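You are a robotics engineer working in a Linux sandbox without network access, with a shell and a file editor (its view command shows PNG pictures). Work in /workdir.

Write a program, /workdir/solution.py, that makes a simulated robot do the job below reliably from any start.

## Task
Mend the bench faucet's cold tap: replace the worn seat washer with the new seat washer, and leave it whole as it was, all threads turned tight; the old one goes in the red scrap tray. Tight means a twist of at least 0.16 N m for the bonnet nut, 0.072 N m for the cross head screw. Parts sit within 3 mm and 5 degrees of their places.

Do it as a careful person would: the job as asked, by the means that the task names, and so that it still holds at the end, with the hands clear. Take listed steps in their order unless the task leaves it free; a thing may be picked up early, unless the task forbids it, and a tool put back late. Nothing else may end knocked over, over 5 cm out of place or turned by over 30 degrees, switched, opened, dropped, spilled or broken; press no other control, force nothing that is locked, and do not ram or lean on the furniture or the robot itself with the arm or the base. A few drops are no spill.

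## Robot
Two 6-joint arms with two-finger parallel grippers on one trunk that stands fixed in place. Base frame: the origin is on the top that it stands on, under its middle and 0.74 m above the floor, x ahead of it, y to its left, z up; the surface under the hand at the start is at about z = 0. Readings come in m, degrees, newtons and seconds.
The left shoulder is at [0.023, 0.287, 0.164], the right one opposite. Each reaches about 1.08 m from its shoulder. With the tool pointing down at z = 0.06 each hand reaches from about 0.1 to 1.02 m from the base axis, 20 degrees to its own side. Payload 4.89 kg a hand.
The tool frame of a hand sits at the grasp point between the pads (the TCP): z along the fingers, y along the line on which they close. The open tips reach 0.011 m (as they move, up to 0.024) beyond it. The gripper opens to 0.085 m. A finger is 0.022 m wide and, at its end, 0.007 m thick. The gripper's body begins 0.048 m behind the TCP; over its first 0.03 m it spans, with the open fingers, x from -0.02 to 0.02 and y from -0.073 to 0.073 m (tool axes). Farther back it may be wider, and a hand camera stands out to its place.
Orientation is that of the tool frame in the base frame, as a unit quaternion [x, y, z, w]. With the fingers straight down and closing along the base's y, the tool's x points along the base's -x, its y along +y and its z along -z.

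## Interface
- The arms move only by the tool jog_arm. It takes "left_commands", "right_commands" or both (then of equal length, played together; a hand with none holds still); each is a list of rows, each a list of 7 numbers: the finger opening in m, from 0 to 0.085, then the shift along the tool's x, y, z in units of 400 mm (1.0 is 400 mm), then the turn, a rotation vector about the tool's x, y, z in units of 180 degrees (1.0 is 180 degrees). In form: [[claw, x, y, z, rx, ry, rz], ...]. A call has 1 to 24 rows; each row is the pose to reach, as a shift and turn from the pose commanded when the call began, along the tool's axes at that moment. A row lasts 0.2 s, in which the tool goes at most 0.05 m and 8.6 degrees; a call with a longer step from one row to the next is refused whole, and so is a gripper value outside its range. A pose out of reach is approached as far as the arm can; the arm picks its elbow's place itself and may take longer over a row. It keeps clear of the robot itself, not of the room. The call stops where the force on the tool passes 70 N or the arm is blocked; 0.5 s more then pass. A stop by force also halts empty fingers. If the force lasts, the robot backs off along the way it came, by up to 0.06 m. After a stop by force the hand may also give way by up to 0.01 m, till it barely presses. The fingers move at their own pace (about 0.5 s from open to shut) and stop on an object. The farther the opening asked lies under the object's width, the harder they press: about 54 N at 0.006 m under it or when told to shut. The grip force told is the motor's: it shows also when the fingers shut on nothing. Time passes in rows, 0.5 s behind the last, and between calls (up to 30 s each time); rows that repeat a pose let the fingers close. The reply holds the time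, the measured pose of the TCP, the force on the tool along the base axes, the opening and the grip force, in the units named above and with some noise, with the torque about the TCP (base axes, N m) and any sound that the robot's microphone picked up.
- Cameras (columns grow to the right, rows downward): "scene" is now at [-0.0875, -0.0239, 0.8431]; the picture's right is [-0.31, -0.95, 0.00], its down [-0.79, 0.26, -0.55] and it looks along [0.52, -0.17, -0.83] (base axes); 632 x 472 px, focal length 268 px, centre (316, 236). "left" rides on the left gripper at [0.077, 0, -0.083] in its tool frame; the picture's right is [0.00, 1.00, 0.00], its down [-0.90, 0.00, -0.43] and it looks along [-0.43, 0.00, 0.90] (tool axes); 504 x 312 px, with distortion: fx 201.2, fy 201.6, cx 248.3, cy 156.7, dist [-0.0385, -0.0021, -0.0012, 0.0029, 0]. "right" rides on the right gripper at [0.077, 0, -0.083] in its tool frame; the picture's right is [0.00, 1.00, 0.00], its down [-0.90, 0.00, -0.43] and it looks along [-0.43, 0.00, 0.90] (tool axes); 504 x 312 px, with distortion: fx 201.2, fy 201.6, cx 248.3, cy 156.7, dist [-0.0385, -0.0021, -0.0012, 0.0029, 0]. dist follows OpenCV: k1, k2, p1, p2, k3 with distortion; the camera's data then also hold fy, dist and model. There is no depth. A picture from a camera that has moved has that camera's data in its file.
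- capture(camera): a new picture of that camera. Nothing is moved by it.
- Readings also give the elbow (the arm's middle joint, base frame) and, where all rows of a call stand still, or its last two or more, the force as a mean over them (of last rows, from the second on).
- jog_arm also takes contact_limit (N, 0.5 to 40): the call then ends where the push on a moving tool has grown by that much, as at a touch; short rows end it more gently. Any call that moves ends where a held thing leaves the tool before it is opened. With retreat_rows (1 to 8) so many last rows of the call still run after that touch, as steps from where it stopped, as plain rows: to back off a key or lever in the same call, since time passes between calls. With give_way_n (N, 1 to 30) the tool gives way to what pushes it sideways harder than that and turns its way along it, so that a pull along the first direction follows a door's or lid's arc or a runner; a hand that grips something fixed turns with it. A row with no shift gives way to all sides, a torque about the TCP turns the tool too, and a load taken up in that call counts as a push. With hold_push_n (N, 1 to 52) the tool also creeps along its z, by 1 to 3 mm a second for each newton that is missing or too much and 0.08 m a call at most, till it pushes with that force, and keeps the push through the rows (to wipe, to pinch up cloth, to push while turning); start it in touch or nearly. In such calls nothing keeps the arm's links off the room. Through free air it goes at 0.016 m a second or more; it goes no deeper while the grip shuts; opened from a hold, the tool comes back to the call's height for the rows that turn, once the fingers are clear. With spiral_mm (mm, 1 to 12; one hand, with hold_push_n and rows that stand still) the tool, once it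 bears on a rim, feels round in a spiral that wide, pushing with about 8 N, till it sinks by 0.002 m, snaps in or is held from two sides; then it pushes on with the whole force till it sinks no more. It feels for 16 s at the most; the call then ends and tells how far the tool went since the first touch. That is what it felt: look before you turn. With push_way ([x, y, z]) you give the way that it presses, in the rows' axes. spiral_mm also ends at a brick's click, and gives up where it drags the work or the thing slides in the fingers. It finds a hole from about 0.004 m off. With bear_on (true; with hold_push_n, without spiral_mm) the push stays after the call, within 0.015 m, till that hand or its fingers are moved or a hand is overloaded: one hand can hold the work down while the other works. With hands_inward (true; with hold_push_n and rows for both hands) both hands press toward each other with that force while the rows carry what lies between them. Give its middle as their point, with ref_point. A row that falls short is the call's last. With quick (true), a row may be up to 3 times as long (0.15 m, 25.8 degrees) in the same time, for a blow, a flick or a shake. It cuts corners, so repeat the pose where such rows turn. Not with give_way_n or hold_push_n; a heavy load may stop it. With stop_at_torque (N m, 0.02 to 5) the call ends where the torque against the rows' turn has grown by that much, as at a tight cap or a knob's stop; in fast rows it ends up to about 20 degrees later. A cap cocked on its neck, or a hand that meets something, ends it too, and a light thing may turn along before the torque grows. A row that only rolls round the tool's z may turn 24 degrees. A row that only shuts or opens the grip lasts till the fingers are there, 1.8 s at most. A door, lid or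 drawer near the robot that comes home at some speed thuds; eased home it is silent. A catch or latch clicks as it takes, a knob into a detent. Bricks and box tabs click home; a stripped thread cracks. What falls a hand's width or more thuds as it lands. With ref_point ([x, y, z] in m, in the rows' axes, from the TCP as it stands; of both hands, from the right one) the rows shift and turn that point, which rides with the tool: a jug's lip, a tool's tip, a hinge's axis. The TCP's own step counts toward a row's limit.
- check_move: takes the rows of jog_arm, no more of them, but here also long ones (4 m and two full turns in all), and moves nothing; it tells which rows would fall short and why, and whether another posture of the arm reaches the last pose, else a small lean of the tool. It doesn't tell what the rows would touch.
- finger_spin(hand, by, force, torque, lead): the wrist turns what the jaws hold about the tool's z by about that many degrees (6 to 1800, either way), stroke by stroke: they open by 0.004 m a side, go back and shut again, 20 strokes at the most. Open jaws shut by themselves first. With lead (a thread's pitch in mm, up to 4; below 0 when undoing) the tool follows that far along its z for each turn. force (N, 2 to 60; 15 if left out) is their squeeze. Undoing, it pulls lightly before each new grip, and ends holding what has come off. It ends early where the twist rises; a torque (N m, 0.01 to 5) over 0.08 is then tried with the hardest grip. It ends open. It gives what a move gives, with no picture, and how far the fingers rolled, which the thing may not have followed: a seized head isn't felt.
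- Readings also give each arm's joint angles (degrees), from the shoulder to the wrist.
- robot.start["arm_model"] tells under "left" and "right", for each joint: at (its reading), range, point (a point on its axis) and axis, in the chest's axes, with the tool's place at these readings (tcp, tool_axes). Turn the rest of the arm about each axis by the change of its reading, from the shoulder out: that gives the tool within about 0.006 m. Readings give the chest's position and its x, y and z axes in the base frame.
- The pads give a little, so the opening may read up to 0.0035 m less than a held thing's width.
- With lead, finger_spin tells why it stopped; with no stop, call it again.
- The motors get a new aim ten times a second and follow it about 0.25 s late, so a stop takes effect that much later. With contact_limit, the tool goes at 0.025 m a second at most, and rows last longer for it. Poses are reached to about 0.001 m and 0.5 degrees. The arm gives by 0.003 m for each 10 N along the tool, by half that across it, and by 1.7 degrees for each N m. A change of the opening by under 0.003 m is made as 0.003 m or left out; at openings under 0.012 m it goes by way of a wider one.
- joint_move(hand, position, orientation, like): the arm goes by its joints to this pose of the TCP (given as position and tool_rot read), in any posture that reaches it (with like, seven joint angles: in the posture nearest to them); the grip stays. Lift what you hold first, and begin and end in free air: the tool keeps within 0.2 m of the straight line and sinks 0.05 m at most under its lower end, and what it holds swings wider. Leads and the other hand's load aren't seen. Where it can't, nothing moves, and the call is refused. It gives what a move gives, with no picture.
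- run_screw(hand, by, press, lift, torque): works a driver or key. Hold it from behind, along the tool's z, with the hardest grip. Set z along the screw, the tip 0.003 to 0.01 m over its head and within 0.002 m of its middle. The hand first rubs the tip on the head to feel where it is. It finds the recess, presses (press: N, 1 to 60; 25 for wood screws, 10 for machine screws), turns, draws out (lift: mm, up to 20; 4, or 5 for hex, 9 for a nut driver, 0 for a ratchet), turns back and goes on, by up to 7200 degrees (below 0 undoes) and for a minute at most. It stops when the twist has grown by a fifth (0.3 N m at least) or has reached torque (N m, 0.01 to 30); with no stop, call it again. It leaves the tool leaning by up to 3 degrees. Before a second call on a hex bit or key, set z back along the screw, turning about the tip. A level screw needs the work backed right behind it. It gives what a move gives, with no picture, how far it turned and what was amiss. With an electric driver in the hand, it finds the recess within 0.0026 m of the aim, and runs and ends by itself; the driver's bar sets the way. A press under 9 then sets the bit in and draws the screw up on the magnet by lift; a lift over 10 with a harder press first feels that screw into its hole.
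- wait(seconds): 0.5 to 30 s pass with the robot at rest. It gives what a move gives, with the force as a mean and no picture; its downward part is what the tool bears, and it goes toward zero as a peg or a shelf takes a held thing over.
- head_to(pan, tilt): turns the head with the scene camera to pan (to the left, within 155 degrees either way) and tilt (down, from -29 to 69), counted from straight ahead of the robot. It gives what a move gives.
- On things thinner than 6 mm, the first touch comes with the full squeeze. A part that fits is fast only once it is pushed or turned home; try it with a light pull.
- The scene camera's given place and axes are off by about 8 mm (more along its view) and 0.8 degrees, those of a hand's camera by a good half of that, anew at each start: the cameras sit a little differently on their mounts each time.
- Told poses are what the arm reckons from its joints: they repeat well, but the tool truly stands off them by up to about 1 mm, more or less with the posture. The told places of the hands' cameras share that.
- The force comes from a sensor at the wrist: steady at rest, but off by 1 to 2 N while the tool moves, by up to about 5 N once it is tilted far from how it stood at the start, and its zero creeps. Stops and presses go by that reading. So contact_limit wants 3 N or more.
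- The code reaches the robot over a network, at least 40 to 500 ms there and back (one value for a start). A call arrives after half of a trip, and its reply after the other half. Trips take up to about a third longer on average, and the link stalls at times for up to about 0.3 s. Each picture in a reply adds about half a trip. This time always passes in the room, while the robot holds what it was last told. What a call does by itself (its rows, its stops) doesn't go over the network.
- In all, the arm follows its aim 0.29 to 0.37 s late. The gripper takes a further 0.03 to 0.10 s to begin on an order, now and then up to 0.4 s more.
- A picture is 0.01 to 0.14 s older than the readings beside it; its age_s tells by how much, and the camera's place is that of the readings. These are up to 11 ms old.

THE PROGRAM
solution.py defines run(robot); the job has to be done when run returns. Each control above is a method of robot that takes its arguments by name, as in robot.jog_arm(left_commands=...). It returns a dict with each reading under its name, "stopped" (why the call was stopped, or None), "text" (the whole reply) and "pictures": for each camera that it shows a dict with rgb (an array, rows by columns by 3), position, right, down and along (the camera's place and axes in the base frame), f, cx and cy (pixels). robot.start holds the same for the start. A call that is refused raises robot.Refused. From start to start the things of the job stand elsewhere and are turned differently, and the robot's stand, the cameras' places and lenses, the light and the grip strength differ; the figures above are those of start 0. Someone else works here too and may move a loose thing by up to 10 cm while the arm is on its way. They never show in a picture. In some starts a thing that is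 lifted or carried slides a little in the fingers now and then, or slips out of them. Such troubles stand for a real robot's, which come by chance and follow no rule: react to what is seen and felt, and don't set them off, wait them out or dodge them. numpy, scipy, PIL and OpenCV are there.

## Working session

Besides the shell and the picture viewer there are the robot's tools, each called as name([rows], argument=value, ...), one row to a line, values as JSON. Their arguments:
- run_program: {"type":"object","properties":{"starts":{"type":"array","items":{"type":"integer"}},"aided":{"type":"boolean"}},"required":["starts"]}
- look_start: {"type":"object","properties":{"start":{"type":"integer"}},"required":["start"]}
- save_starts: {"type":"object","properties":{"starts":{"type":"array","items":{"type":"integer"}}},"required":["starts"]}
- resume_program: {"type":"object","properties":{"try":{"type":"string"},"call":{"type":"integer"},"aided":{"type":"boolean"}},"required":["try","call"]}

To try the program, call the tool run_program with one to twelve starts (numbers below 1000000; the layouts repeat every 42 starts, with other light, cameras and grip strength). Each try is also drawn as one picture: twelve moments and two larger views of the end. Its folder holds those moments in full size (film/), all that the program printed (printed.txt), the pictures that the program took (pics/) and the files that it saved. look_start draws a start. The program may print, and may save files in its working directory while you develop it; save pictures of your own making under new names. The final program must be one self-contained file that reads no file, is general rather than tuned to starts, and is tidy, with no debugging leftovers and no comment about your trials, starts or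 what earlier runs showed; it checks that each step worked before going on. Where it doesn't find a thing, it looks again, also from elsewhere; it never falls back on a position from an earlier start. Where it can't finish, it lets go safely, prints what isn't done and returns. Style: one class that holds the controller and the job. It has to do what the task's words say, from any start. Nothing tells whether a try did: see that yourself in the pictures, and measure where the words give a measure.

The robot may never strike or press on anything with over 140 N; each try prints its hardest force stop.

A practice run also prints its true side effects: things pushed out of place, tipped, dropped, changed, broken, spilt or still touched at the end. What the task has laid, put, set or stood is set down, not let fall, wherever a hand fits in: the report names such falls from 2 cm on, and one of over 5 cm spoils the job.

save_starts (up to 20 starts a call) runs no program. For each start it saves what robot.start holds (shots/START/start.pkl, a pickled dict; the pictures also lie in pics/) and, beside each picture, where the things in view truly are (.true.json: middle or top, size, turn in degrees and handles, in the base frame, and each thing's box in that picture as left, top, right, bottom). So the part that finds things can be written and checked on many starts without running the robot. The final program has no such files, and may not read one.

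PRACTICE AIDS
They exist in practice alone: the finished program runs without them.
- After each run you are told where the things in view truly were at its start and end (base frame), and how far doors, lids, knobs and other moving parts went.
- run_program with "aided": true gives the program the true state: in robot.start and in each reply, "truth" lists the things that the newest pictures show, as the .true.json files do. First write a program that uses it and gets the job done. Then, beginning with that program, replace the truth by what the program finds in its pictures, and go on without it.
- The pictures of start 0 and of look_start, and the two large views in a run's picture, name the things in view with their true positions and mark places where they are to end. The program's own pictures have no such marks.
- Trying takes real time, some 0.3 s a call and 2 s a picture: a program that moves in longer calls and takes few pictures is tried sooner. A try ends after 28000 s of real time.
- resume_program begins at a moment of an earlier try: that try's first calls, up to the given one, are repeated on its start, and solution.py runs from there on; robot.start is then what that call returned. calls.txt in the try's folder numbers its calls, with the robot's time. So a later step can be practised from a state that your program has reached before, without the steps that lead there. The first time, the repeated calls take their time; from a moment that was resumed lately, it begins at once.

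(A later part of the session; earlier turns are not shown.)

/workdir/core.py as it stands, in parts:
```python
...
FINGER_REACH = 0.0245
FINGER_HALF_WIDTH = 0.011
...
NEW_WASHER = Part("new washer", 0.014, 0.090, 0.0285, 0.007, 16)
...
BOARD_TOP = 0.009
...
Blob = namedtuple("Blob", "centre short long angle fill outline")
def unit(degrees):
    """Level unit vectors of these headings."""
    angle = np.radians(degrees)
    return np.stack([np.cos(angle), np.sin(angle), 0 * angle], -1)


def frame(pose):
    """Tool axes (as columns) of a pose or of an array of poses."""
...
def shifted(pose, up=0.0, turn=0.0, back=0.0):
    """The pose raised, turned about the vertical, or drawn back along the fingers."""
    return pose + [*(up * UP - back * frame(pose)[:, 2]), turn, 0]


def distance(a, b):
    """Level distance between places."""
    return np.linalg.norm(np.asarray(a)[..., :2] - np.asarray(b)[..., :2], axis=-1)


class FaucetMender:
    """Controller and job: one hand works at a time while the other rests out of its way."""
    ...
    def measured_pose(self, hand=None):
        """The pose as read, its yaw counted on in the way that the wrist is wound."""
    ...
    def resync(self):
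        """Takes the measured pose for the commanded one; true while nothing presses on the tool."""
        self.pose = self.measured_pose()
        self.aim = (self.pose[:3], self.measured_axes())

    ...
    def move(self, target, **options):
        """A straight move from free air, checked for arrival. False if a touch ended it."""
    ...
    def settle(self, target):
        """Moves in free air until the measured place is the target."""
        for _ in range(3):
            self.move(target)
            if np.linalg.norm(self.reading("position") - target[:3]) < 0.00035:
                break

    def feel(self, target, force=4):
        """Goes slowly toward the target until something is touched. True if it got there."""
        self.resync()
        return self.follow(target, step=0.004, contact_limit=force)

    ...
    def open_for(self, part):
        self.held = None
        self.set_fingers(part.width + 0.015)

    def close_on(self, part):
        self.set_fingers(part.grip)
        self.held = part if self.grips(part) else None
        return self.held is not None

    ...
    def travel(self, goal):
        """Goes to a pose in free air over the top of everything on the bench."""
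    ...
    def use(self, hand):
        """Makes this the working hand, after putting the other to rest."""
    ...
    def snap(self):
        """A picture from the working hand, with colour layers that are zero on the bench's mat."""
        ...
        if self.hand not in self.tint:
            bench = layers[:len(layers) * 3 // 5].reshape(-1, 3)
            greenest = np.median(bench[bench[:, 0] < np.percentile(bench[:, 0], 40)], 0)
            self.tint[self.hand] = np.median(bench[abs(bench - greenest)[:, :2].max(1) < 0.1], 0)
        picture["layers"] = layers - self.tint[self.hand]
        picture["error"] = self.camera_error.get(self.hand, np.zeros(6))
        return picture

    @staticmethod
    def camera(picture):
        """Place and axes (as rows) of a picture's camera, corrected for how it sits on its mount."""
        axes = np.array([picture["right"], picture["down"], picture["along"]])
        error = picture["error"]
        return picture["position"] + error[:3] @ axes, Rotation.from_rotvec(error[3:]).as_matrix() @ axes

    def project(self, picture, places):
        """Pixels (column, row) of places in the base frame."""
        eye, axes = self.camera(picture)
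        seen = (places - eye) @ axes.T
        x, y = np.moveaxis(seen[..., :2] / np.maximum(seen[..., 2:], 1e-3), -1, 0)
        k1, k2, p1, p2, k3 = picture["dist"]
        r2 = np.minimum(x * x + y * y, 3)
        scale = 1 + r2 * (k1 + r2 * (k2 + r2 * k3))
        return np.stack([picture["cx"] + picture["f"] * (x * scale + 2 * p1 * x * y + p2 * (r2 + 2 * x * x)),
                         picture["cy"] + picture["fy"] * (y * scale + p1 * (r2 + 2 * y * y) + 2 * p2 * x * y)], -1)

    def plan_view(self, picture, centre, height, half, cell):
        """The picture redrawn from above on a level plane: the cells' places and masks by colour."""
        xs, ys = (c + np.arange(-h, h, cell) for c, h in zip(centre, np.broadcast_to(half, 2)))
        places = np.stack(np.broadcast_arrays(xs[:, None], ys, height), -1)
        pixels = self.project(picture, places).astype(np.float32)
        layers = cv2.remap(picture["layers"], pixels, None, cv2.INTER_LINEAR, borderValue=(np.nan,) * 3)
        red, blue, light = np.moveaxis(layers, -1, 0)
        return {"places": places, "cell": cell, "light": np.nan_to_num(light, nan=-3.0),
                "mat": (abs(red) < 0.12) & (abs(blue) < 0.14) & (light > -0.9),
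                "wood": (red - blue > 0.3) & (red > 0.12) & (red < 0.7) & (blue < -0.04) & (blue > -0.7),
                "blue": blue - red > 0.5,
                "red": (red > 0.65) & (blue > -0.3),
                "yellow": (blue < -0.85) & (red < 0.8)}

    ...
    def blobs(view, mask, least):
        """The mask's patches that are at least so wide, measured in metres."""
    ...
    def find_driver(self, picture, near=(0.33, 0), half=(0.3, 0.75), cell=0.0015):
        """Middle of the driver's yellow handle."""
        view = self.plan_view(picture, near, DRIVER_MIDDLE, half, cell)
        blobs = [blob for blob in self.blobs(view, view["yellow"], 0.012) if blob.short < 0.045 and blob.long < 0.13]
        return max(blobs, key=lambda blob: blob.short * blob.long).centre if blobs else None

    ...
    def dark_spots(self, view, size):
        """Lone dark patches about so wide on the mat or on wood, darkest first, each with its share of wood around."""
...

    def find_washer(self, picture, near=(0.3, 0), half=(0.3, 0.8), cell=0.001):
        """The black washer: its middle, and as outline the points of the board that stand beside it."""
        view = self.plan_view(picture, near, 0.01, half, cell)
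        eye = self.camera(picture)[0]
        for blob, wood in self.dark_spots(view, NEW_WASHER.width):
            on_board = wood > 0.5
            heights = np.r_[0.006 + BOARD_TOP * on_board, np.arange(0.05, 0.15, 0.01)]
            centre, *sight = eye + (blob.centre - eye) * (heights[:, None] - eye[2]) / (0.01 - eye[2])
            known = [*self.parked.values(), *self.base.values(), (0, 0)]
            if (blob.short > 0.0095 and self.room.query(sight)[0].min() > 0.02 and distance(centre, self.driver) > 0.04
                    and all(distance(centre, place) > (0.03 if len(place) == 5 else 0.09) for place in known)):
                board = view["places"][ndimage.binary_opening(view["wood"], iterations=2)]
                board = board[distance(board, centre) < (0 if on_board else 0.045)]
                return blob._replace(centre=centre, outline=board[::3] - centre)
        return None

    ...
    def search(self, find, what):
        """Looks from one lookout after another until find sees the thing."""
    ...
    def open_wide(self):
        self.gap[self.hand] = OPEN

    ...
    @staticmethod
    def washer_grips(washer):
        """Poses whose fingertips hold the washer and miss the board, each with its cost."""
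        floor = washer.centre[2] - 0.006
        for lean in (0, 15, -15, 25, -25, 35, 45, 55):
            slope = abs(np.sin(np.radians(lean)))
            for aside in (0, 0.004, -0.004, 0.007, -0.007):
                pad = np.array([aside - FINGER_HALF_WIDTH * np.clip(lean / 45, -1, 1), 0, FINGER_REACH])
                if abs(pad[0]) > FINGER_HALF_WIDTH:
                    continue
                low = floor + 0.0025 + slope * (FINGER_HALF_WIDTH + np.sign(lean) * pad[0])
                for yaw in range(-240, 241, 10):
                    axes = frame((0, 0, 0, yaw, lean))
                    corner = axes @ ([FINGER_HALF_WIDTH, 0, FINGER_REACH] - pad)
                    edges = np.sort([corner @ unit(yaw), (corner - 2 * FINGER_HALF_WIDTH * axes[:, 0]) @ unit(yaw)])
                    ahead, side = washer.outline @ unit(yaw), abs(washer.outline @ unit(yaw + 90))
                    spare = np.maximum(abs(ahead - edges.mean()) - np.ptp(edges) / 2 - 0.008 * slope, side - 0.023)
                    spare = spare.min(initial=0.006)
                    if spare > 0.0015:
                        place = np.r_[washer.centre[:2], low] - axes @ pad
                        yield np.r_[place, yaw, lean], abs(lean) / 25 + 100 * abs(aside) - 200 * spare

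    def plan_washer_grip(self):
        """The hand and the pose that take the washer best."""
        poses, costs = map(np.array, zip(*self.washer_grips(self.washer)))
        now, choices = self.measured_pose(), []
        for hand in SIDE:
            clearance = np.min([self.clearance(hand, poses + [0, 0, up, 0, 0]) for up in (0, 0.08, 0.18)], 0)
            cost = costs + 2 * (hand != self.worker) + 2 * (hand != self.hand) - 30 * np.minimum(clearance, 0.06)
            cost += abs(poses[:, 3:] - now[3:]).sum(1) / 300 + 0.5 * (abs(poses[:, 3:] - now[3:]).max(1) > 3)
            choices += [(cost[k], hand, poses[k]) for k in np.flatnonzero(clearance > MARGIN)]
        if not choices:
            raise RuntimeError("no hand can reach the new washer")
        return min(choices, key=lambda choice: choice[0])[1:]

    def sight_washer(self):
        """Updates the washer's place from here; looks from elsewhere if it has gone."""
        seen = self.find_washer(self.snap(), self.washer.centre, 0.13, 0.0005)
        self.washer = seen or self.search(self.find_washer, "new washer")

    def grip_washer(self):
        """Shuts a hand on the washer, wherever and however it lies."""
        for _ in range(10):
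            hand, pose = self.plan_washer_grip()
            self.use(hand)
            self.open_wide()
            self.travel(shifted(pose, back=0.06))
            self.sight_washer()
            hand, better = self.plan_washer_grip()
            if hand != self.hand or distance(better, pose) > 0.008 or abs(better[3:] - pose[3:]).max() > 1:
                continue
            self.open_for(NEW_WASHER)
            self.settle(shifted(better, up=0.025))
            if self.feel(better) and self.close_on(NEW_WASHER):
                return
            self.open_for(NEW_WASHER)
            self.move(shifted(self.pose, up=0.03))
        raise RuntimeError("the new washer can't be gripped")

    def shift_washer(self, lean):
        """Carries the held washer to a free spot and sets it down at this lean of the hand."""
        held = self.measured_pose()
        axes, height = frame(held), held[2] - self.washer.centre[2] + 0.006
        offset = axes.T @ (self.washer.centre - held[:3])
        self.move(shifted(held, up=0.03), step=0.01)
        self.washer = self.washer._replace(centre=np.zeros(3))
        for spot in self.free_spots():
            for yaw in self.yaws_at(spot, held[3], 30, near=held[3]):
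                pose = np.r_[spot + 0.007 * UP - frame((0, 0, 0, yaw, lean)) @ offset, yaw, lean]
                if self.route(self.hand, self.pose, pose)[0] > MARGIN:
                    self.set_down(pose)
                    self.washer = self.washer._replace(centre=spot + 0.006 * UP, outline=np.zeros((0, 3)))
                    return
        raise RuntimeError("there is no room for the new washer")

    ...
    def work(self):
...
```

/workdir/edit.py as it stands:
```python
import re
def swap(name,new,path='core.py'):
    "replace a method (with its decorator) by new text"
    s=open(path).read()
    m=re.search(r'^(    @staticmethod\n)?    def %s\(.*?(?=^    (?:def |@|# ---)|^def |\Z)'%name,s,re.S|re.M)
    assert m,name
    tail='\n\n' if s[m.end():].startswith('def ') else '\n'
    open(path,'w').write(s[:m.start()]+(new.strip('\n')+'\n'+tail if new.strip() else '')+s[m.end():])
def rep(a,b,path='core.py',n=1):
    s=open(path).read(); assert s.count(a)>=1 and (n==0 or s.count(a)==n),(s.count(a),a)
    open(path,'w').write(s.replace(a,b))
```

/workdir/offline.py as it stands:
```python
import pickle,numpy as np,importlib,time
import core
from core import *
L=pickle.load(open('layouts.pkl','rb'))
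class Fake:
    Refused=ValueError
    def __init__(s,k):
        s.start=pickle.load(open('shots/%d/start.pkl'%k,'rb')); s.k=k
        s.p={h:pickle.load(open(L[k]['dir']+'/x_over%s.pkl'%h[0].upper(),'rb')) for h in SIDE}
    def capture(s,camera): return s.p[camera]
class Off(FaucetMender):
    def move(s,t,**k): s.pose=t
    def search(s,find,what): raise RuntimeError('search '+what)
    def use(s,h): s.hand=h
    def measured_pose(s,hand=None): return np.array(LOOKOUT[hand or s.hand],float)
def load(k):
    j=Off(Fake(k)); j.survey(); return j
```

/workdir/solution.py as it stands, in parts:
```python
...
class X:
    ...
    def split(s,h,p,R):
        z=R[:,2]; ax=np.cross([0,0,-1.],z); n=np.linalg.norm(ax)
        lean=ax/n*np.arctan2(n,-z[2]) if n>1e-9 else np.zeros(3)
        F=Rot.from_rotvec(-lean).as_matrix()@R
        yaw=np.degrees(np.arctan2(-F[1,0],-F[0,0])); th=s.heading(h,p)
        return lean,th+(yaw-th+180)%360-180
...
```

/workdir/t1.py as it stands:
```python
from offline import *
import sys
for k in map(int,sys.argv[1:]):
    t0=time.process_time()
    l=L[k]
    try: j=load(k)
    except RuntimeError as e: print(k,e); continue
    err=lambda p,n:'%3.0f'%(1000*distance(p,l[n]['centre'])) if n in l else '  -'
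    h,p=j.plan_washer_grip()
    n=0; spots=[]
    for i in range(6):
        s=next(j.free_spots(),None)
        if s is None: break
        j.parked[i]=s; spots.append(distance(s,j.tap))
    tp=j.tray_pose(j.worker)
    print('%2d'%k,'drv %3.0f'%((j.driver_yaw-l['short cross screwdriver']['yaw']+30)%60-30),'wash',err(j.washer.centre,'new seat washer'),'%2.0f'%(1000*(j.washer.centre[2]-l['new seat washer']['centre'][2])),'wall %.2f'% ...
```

```bash
cd /workdir && python - <<E
from offline import *
rows={}
for k in range(42):
  for h in ('left','right'):
    j=Off(Fake(k)); j.hand=h; p=j.snap(); l=L[k]
    def at(P,r=1):
        u=np.round(j.project(p,np.array(P,float))).astype(int)
        if not(5<u[0]<499 and 5<u[1]<190): return None
        return np.median(p['layers'][u[1]-r:u[1]+r+1,u[0]-r:u[0]+r+1].reshape(-1,3),0)
    d=np.array(l['short cross screwdriver']['centre'])
    u=np.round(j.project(p,np.r_[d[:2],0.1])).astype(int)
    if 12<u[0]<490:
        w=p['layers'][u[1]-12:u[1]+13,u[0]-12:u[0]+13].reshape(-1,3); rows.setdefault('yellow',[]).append((k,h,np.median(w[np.argsort(w[:,1])[:15]],0)))
    if 'faucet parts board' in l:
        b=l['faucet parts board']['centre']; a=at([b[0]-0.05,b[1]+0.04,0.009],6)
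        if a is not None: rows.setdefault('wood',[]).append((k,h,a))
    if 'red scrap tray' in l:
        a=at(l['red scrap tray']['centre'],5)
        if a is not None: rows.setdefault('tray',[]).append((k,h,a))
    rows.setdefault('tint',[]).append((k,h,j.tint[h]))
for n,r in rows.items():
    a=np.array([x[2] for x in r]); print(n,len(a),np.percentile(a,[0,5,50,95,100],0).round(2).T.tolist())
    for c in (0,1):
        o=np.argsort(a[:,c]); print('    ',[(r[i][0],r[i][1][0],r[i][2][:2].round(2).tolist()) for i in (o[0],o[1],o[-2],o[-1])])
print([(x[1],x[2].round(2)) for n in rows for x in rows[n] if x[0]==40])
E
```

```text
yellow 62 [[0.26, 0.35, 0.41, 0.47, 0.51], [-2.15, -2.13, -1.59, -0.77, -0.53], [-0.53, -0.42, -0.15, 0.1, 0.2]]
     [(40, 'l', [0.25999999046325684, -0.9200000166893005]), (35, 'l', [0.3199999928474426, -1.590000033378601]), (11, 'l', [0.5, -0.9700000286102295]), (37, 'l', [0.5099999904632568, -0.6399999856948853])]
     [(2, 'r', [0.4000000059604645, -2.1500000953674316]), (16, 'r', [0.44999998807907104, -2.140000104904175]), (37, 'l', [0.5099999904632568, -0.6399999856948853]), (9, 'l', [0.44999998807907104, -0.5299999713897705])]
wood 65 [[0.3, 0.33, 0.39, 0.44, 0.45], [-0.38, -0.35, -0.3, -0.15, -0.11], [-0.04, 0.01, 0.18, 0.37, 0.39]]
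     [(30, 'l', [0.30000001192092896, -0.10999999940395355]), (26, 'l', [0.3199999928474426, -0.18000000715255737]), (41, 'r', [0.44999998807907104, -0.3400000035762787]), (17, 'r', [0.44999998807907104, -0.3799999952316284])]
     [(17, 'r', [0.44999998807907104, -0.3799999952316284]), (29, 'r', [0.4399999976158142, -0.3700000047683716]), (27, 'l', [0.33000001311302185, -0.12999999523162842]), (30, 'l', [0.30000001192092896, -0.10999999940395355])]
tray 68 [[0.84, 0.9, 1.09, 1.23, 1.29], [-0.0, 0.01, 0.07, 0.12, 0.13], [-0.24, -0.21, -0.03, 0.11, 0.19]]
     [(38, 'r', [0.8399999737739563, 0.12999999523162842]), (26, 'l', [0.8700000047683716, 0.07000000029802322]), (33, 'l', [1.2599999904632568, 0.0]), (7, 'l', [1.2899999618530273, -0.0])]
     [(7, 'l', [1.2899999618530273, -0.0]), (17, 'l', [1.2599999904632568, 0.0]), (33, 'r', [0.8899999856948853, 0.11999999731779099]), (38, 'r', [0.8399999737739563, 0.12999999523162842])]
tint 84 [[-0.21, -0.19, -0.13, -0.07, 0.01], [-0.28, -0.22, -0.17, -0.12, -0.09], [4.33, 4.41, 4.61, 4.87, 5.07]]
     [(15, 'l', [-0.20999999344348907, -0.11999999731779099]), (15, 'r', [-0.20999999344348907, -0.10999999940395355]), (19, 'l', [-0.05000000074505806, -0.20999999344348907]), (40, 'l', [0.009999999776482582, -0.2800000011920929])]
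     [(40, 'l', [0.009999999776482582, -0.2800000011920929]), (40, 'r', [-0.09000000357627869, -0.23000000417232513]), (14, 'r', [-0.18000000715255737, -0.10000000149011612]), (35, 'r', [-0.18000000715255737, -0.09000000357627869])]
[('left', array([ 0.26, -0.92,  0.12], dtype=float32)), ('left', array([ 0.37, -0.29,  0.12], dtype=float32)), ('left', array([ 1.08,  0.03, -0.12], dtype=float32)), ('right', array([ 1.03,  0.09, -0.02], dtype=float32)), ('left', array([ 0.01, -0.28,  4.85], dtype=float32)), ('right', array([-0.09, -0.23,  4.61], dtype=float32))]
```

```bash
cd /workdir && python - <<'E'
from edit import *
rep('"yellow": (blue < -0.85) & (red < 0.8)}','"yellow": (blue < -0.75) & (red < 0.7)}')
rep('self.blobs(view, view["yellow"], 0.012)','self.blobs(view, view["yellow"], 0.009)')
swap('find_washer','''
    def find_washer(self, picture, near=(0.3, 0), half=(0.3, 0.8), cell=0.001, bias=0.0):
        """The black washer: its middle, and as outline the points of the board that stand beside it.

        At the board's edge a positive bias favours its lying on the board, a negative one on the mat.
        """
        view = self.plan_view(picture, near, 0.01, half, cell)
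        eye = self.camera(picture)[0]
        wood = view["places"][ndimage.binary_opening(view["wood"], iterations=2)]
        for blob, _ in self.dark_spots(view, NEW_WASHER.width):
            heights = np.r_[0.006, 0.006 + BOARD_TOP, np.arange(0.05, 0.15, 0.01)]
            low, high, *sight = eye + (blob.centre - eye) * (heights[:, None] - eye[2]) / (0.01 - eye[2])
            others = [(place, 0.03) for place in self.parked.values()] + [(self.driver, 0.04), ((0, 0), 0.08)]
            others += [(place, 0.1) for place in self.base.values()]
            if (blob.short < 0.0095 or self.room.query(sight)[0].min() < 0.02
                    or any(distance(low, place) < radius for place, radius in others)):
                continue
            board = wood[distance(wood, low) < 0.045]
            if len(board) > 20:
                hull = cv2.convexHull(board[:, :2].astype(np.float32))
                inside = sum(cv2.pointPolygonTest(hull, tuple(place[:2]), True) for place in (low, high))
                if inside + 0.007 + bias > 0:
                    return blob._replace(centre=high, outline=board[:0])
            return blob._replace(centre=low, outline=board[::max(1, len(board) // 1500)] - low)
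        return None
''')
swap('washer_grips','''
    @staticmethod
    def washer_grips(washer):
        """Poses whose fingertips hold the washer, and their costs: leaning or nearing the board is dear."""
        floor, yaws = washer.centre[2] - 0.006, np.arange(-240.0, 241, 10)
        ahead, across = washer.outline @ unit(yaws).T, abs(washer.outline @ unit(yaws + 90).T)
        poses, costs = [], []
        for lean in (0, 15, -15, 25, -25, 35, 45, 55):
            sine, cosine = np.sin(np.radians(lean)), np.cos(np.radians(lean))
            axes = frame([(0, 0, 0, yaw, lean) for yaw in yaws])
            for aside in (0, 0.004, -0.004, 0.007, -0.007):
                pad = aside - FINGER_HALF_WIDTH * np.clip(lean / 45, -1, 1)
                if abs(pad) > FINGER_HALF_WIDTH:
                    continue
                height = floor + 0.0025 + FINGER_HALF_WIDTH * abs(sine) + pad * sine
                places = np.r_[washer.centre[:2], height] - axes @ [pad, 0, FINGER_REACH]
                beside = abs(ahead - pad * cosine) - FINGER_HALF_WIDTH * cosine - 0.008 * abs(sine)
                spare = np.maximum(beside, across - 0.023).min(0, initial=0.006)
                poses.append(np.column_stack([places, yaws, np.full(len(yaws), lean)]))
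                costs.append(abs(lean) / 25 + 100 * abs(aside) - 250 * spare + 5 * (spare < 0.0015))
        return np.concatenate(poses), np.concatenate(costs)
''')
rep('poses, costs = map(np.array, zip(*self.washer_grips(self.washer)))','poses, costs = self.washer_grips(self.washer)')
swap('sight_washer','')
swap('grip_washer','''
    def grip_washer(self):
        """Shuts a hand on the washer, wherever and however it lies."""
        biases = [0.0, 0.008, -0.008, 0.0]
        for _ in range(12):
            hand, pose = self.plan_washer_grip()
            self.use(hand)
            self.open_wide()
            self.travel(shifted(pose, back=0.06))
            seen = self.find_washer(self.snap(), self.washer.centre, 0.13, 0.0005, biases[0])
            self.washer = seen or self.search(self.find_washer, "new washer")
            hand, better = self.plan_washer_grip()
            if not seen or hand != self.hand or distance(better, pose) > 0.012 or any(better[3:] != pose[3:]):
                continue
            self.open_for(NEW_WASHER)
            self.settle(shifted(better, up=0.025))
            if self.feel(better) and self.close_on(NEW_WASHER):
                return
            biases.append(biases.pop(0))
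            self.open_for(NEW_WASHER)
            self.move(shifted(self.pose, up=0.03))
        raise RuntimeError("the new washer can't be gripped")
''')
rep('''        axes, height = frame(held), held[2] - self.washer.centre[2] + 0.006
        offset = axes.T @ (self.washer.centre - held[:3])
''','''        offset = (self.washer.centre - held[:3]) @ frame(held)
''')
E
cat > dev.py <<'E'


# ======================================================================= dev harness
import pickle, os, traceback, time as _time
RESUME = @RESUME@


class Spy:
    """Logs every call and what the truth shows."""
    def __init__(s, robot):
        s.robot, s.start, s.Refused = robot, robot.start, robot.Refused
        s.n, s.job, s.true, s.inhand = 0, None, {}, None
        s.log = open("x_log.txt", "w")
        s.watch(robot.start)
    def say(s, *a):
        print(*a); print(*a, file=s.log, flush=True)
    def watch(s, reply):
        j = s.job
        for o in reply.get("truth") or []:
            if "centre" not in o: continue
            c = np.array(o["centre"]); old = s.true.get(o["name"]); s.true[o["name"]] = o
            if j is None or f"{j.hand}_position" not in reply and old is None: continue
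            r = reply if f"{j.hand}_position" in reply else j.readings
            R = Rotation.from_quat(r[f"{j.hand}_tool_rot"]).as_matrix()
            rel = R.T @ (c - r[f"{j.hand}_position"])
            near = np.hypot(*rel[:2]) < 0.016 and 0 < rel[2] < 0.115
            if old is not None and not near and (np.linalg.norm(c - old["centre"]) > 0.0035 or abs(o.get("tilt", 0) - old.get("tilt", 0)) > 10):
                if o["name"] in ("bench faucet", "faucet parts board", "red scrap tray", "red shop towel", "faucet leaflet") or np.linalg.norm(c - old["centre"]) > 0.008:
                    print("   ~moved", s.n, o["name"], old["centre"], "->", o["centre"], "yaw", old.get("yaw"), o.get("yaw"), "tilt", o.get("tilt"), file=s.log, flush=True)
            if near and j.held and j.held.name.split()[-1] in o["name"] and (j.held.name[:3] in o["name"] or "washer" not in o["name"]):
                now = (o["name"], rel, o.get("tilt"))
                if s.inhand is None or s.inhand[0] != now[0] or np.linalg.norm(s.inhand[1] - rel) > 0.0019 or abs(s.inhand[2] - now[2]) > 2:
                    print("   ~held", s.n, o["name"], (rel * 1000).round(1), "tilt", o.get("tilt"), "(SLID)" if s.inhand and s.inhand[0] == now[0] else "", file=s.log, flush=True)
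                    s.inhand = now
        if j is not None and not j.held: s.inhand = None
    def __getattr__(s, name):
        f = getattr(s.robot, name)
        def call(**k):
            reply = f(**k); s.n += 1
            j = s.job; h = j.hand
            who = "<".join(x.name for x in traceback.extract_stack()[:-1][::-1] if x.name not in ("jog", "follow", "work", "run", "<module>") and not x.name.startswith(("_run", "run_", "<")))
            if f"{h}_position" in reply:
                old = j.readings; j.readings = reply; p = j.measured_pose(); j.readings = old
                print("%3d %6.1f %s %7.1f %7.1f %6.1f %6.1f %5.1f F %5.1f %5.1f %5.1f Tz %5.2f g %4.1f %2.0fN %s %s %s" % (s.n, reply["time_s"], h[0], *(p[:3] * 1000), *p[3:], *reply[h + "_force"], reply[h + "_torque"][2], reply[h + "_finger_gap"] * 1000, reply[h + "_gripper_force"], who[:60], reply.get("heard") or "", "STOP" if reply["stopped"] else ""), file=s.log, flush=True)
                st = reply["stopped"] or ""
                if st and "changed by as much" not in st and "torque" not in st: s.say("   !!", s.n, st[:200])
                if "out of reach" in reply["text"]: s.say("   !!", s.n, [l for l in reply["text"].split("\n") if "out of reach" in l][0][:200])
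            else:
                print("%3d %s %s" % (s.n, name, who[:60]), file=s.log, flush=True)
            s.watch(reply)
            return reply
        return call


def run(robot):
    np.set_printoptions(suppress=True, precision=4, linewidth=150)
    spy = Spy(robot)
    job = FaucetMender(spy)
    if RESUME:
        saved = pickle.load(open(RESUME, "rb")); spy.n = saved.pop("n"); spy.true = saved.pop("true")
        parts = {p.name: p for p in globals().values() if isinstance(p, Part)}
        for k in ("parked", "fitted_yaw"): saved[k] = {parts[n]: v for n, v in saved[k].items()}
        for k in ("washer", "tray"): saved[k] = saved[k] and Blob(*saved[k])
        saved["held"] = parts.get(saved["held"]); saved["todo"] = job.todo[-saved["todo"]:]
        job.__dict__.update(saved); job.resync()
    spy.job = job

    class Todo(list):
        def pop(t, i):
            done = list.pop(t, i)
            T = lambda n: np.array(spy.true[n]["centre"]) if n in spy.true else np.full(3, np.nan)
            note = ""
            if done[1] in ("survey", "find_axis", "take_off_nut", "refit_nut"):
                note = "worker %s tap-true %s" % (job.worker, ((job.tap - T("fluted cold handle" if done[1] in ("survey", "find_axis") else "cold stem cartridge"))[:2] * 1000).round(1))
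            if done[1] in ("take_off_handle", "tighten_screw"): note = "tip %s" % (job.tip * 1000).round(1)
            spy.say("== call %d t %.0f done: %s %s" % (spy.n, job.readings["time_s"], done[0], note))
            d = {k: v for k, v in job.__dict__.items() if k not in ("robot", "readings")}
            for k in ("parked", "fitted_yaw"): d[k] = {p.name: v for p, v in d[k].items()}
            for k in ("washer", "tray"): d[k] = d[k] and tuple(d[k])
            d.update(held=job.held and job.held.name, todo=len(t), n=spy.n, true=spy.true)
            pickle.dump(d, open("x_ck%d.pkl" % spy.n, "wb"))
    job.todo = Todo(job.todo)
    @HOOK@
    job.work()
E
cat > build.py <<'E'
import sys
core=open('core.py').read()
if len(sys.argv)>1 and sys.argv[1]=='final': open('solution.py','w').write(core)
else:
    res=repr('/workdir/'+sys.argv[1]) if len(sys.argv)>1 and sys.argv[1]!='-' else 'None'
    hook=open(sys.argv[2]).read().strip().replace('\n','\n    ') if len(sys.argv)>2 else 'pass'
    open('solution.py','w').write(core+open('dev.py').read().replace('@RESUME@',res).replace('@HOOK@',hook))
E
python build.py && python t1.py 7 8 9 10 12 13 14 15 16 17 18 19 20 40
```

```text
 7 drv   1 wash   7  0 wall 0.59 l l [0. 0.] clr 47 spots 6 0.26 tray 24.0 5.9s
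 8 drv  -0 wash   8  0 wall 0.63 l l [ 0. 15.] clr 72 spots 6 0.23 tray 24.0 2.9s
 9 drv  -0 wash   7  0 wall 0.58 r r [ 0. 15.] clr 54 spots 6 0.20 tray 12.0 3.4s
10 drv   1 wash   8  0 wall 0.84 l l [ 0. 35.] clr 41 spots 6 0.16 tray 0.0 3.2s
12 drv   0 wash  12  0 wall 0.72 l l [ 0. 15.] clr 34 spots 6 0.17 tray 12.0 3.0s
13 drv  -0 wash  10  0 wall 0.54 r r [-80. -15.] clr 52 spots 6 0.20 tray 0.0 3.3s
14 drv  -1 wash   3  0 wall 0.63 l l [-60.  25.] clr 62 spots 6 0.24 tray 24.0 3.4s
15 drv   0 wash   4  0 wall 0.70 l l [-10.  45.] clr 32 spots 6 0.21 tray None 3.5s
16 drv  -0 wash   5  0 wall 0.59 r r [0. 0.] clr 35 spots 6 0.21 tray 0.0 2.7s
17 drv   0 wash   7  0 wall 0.73 l l [-80.  25.] clr 59 spots 6 0.20 tray 12.0 2.4s
18 drv   0 wash   3  0 wall 0.54 r r [ 0. 15.] clr 53 spots 6 0.23 tray 0.0 4.0s
19 drv  -0 wash   4  0 wall 0.78 l l [-20.  35.] clr 43 spots 6 0.20 tray 0.0 3.7s
20 drv   0 wash   8  0 wall 0.54 r r [ 0. 15.] clr 43 spots 6 0.24 tray 0.0 3.0s
40 drv  -1 wash   4  0 wall 0.74 l l [140. -15.] clr 59 spots 6 0.17 tray 12.0 3.4s
```

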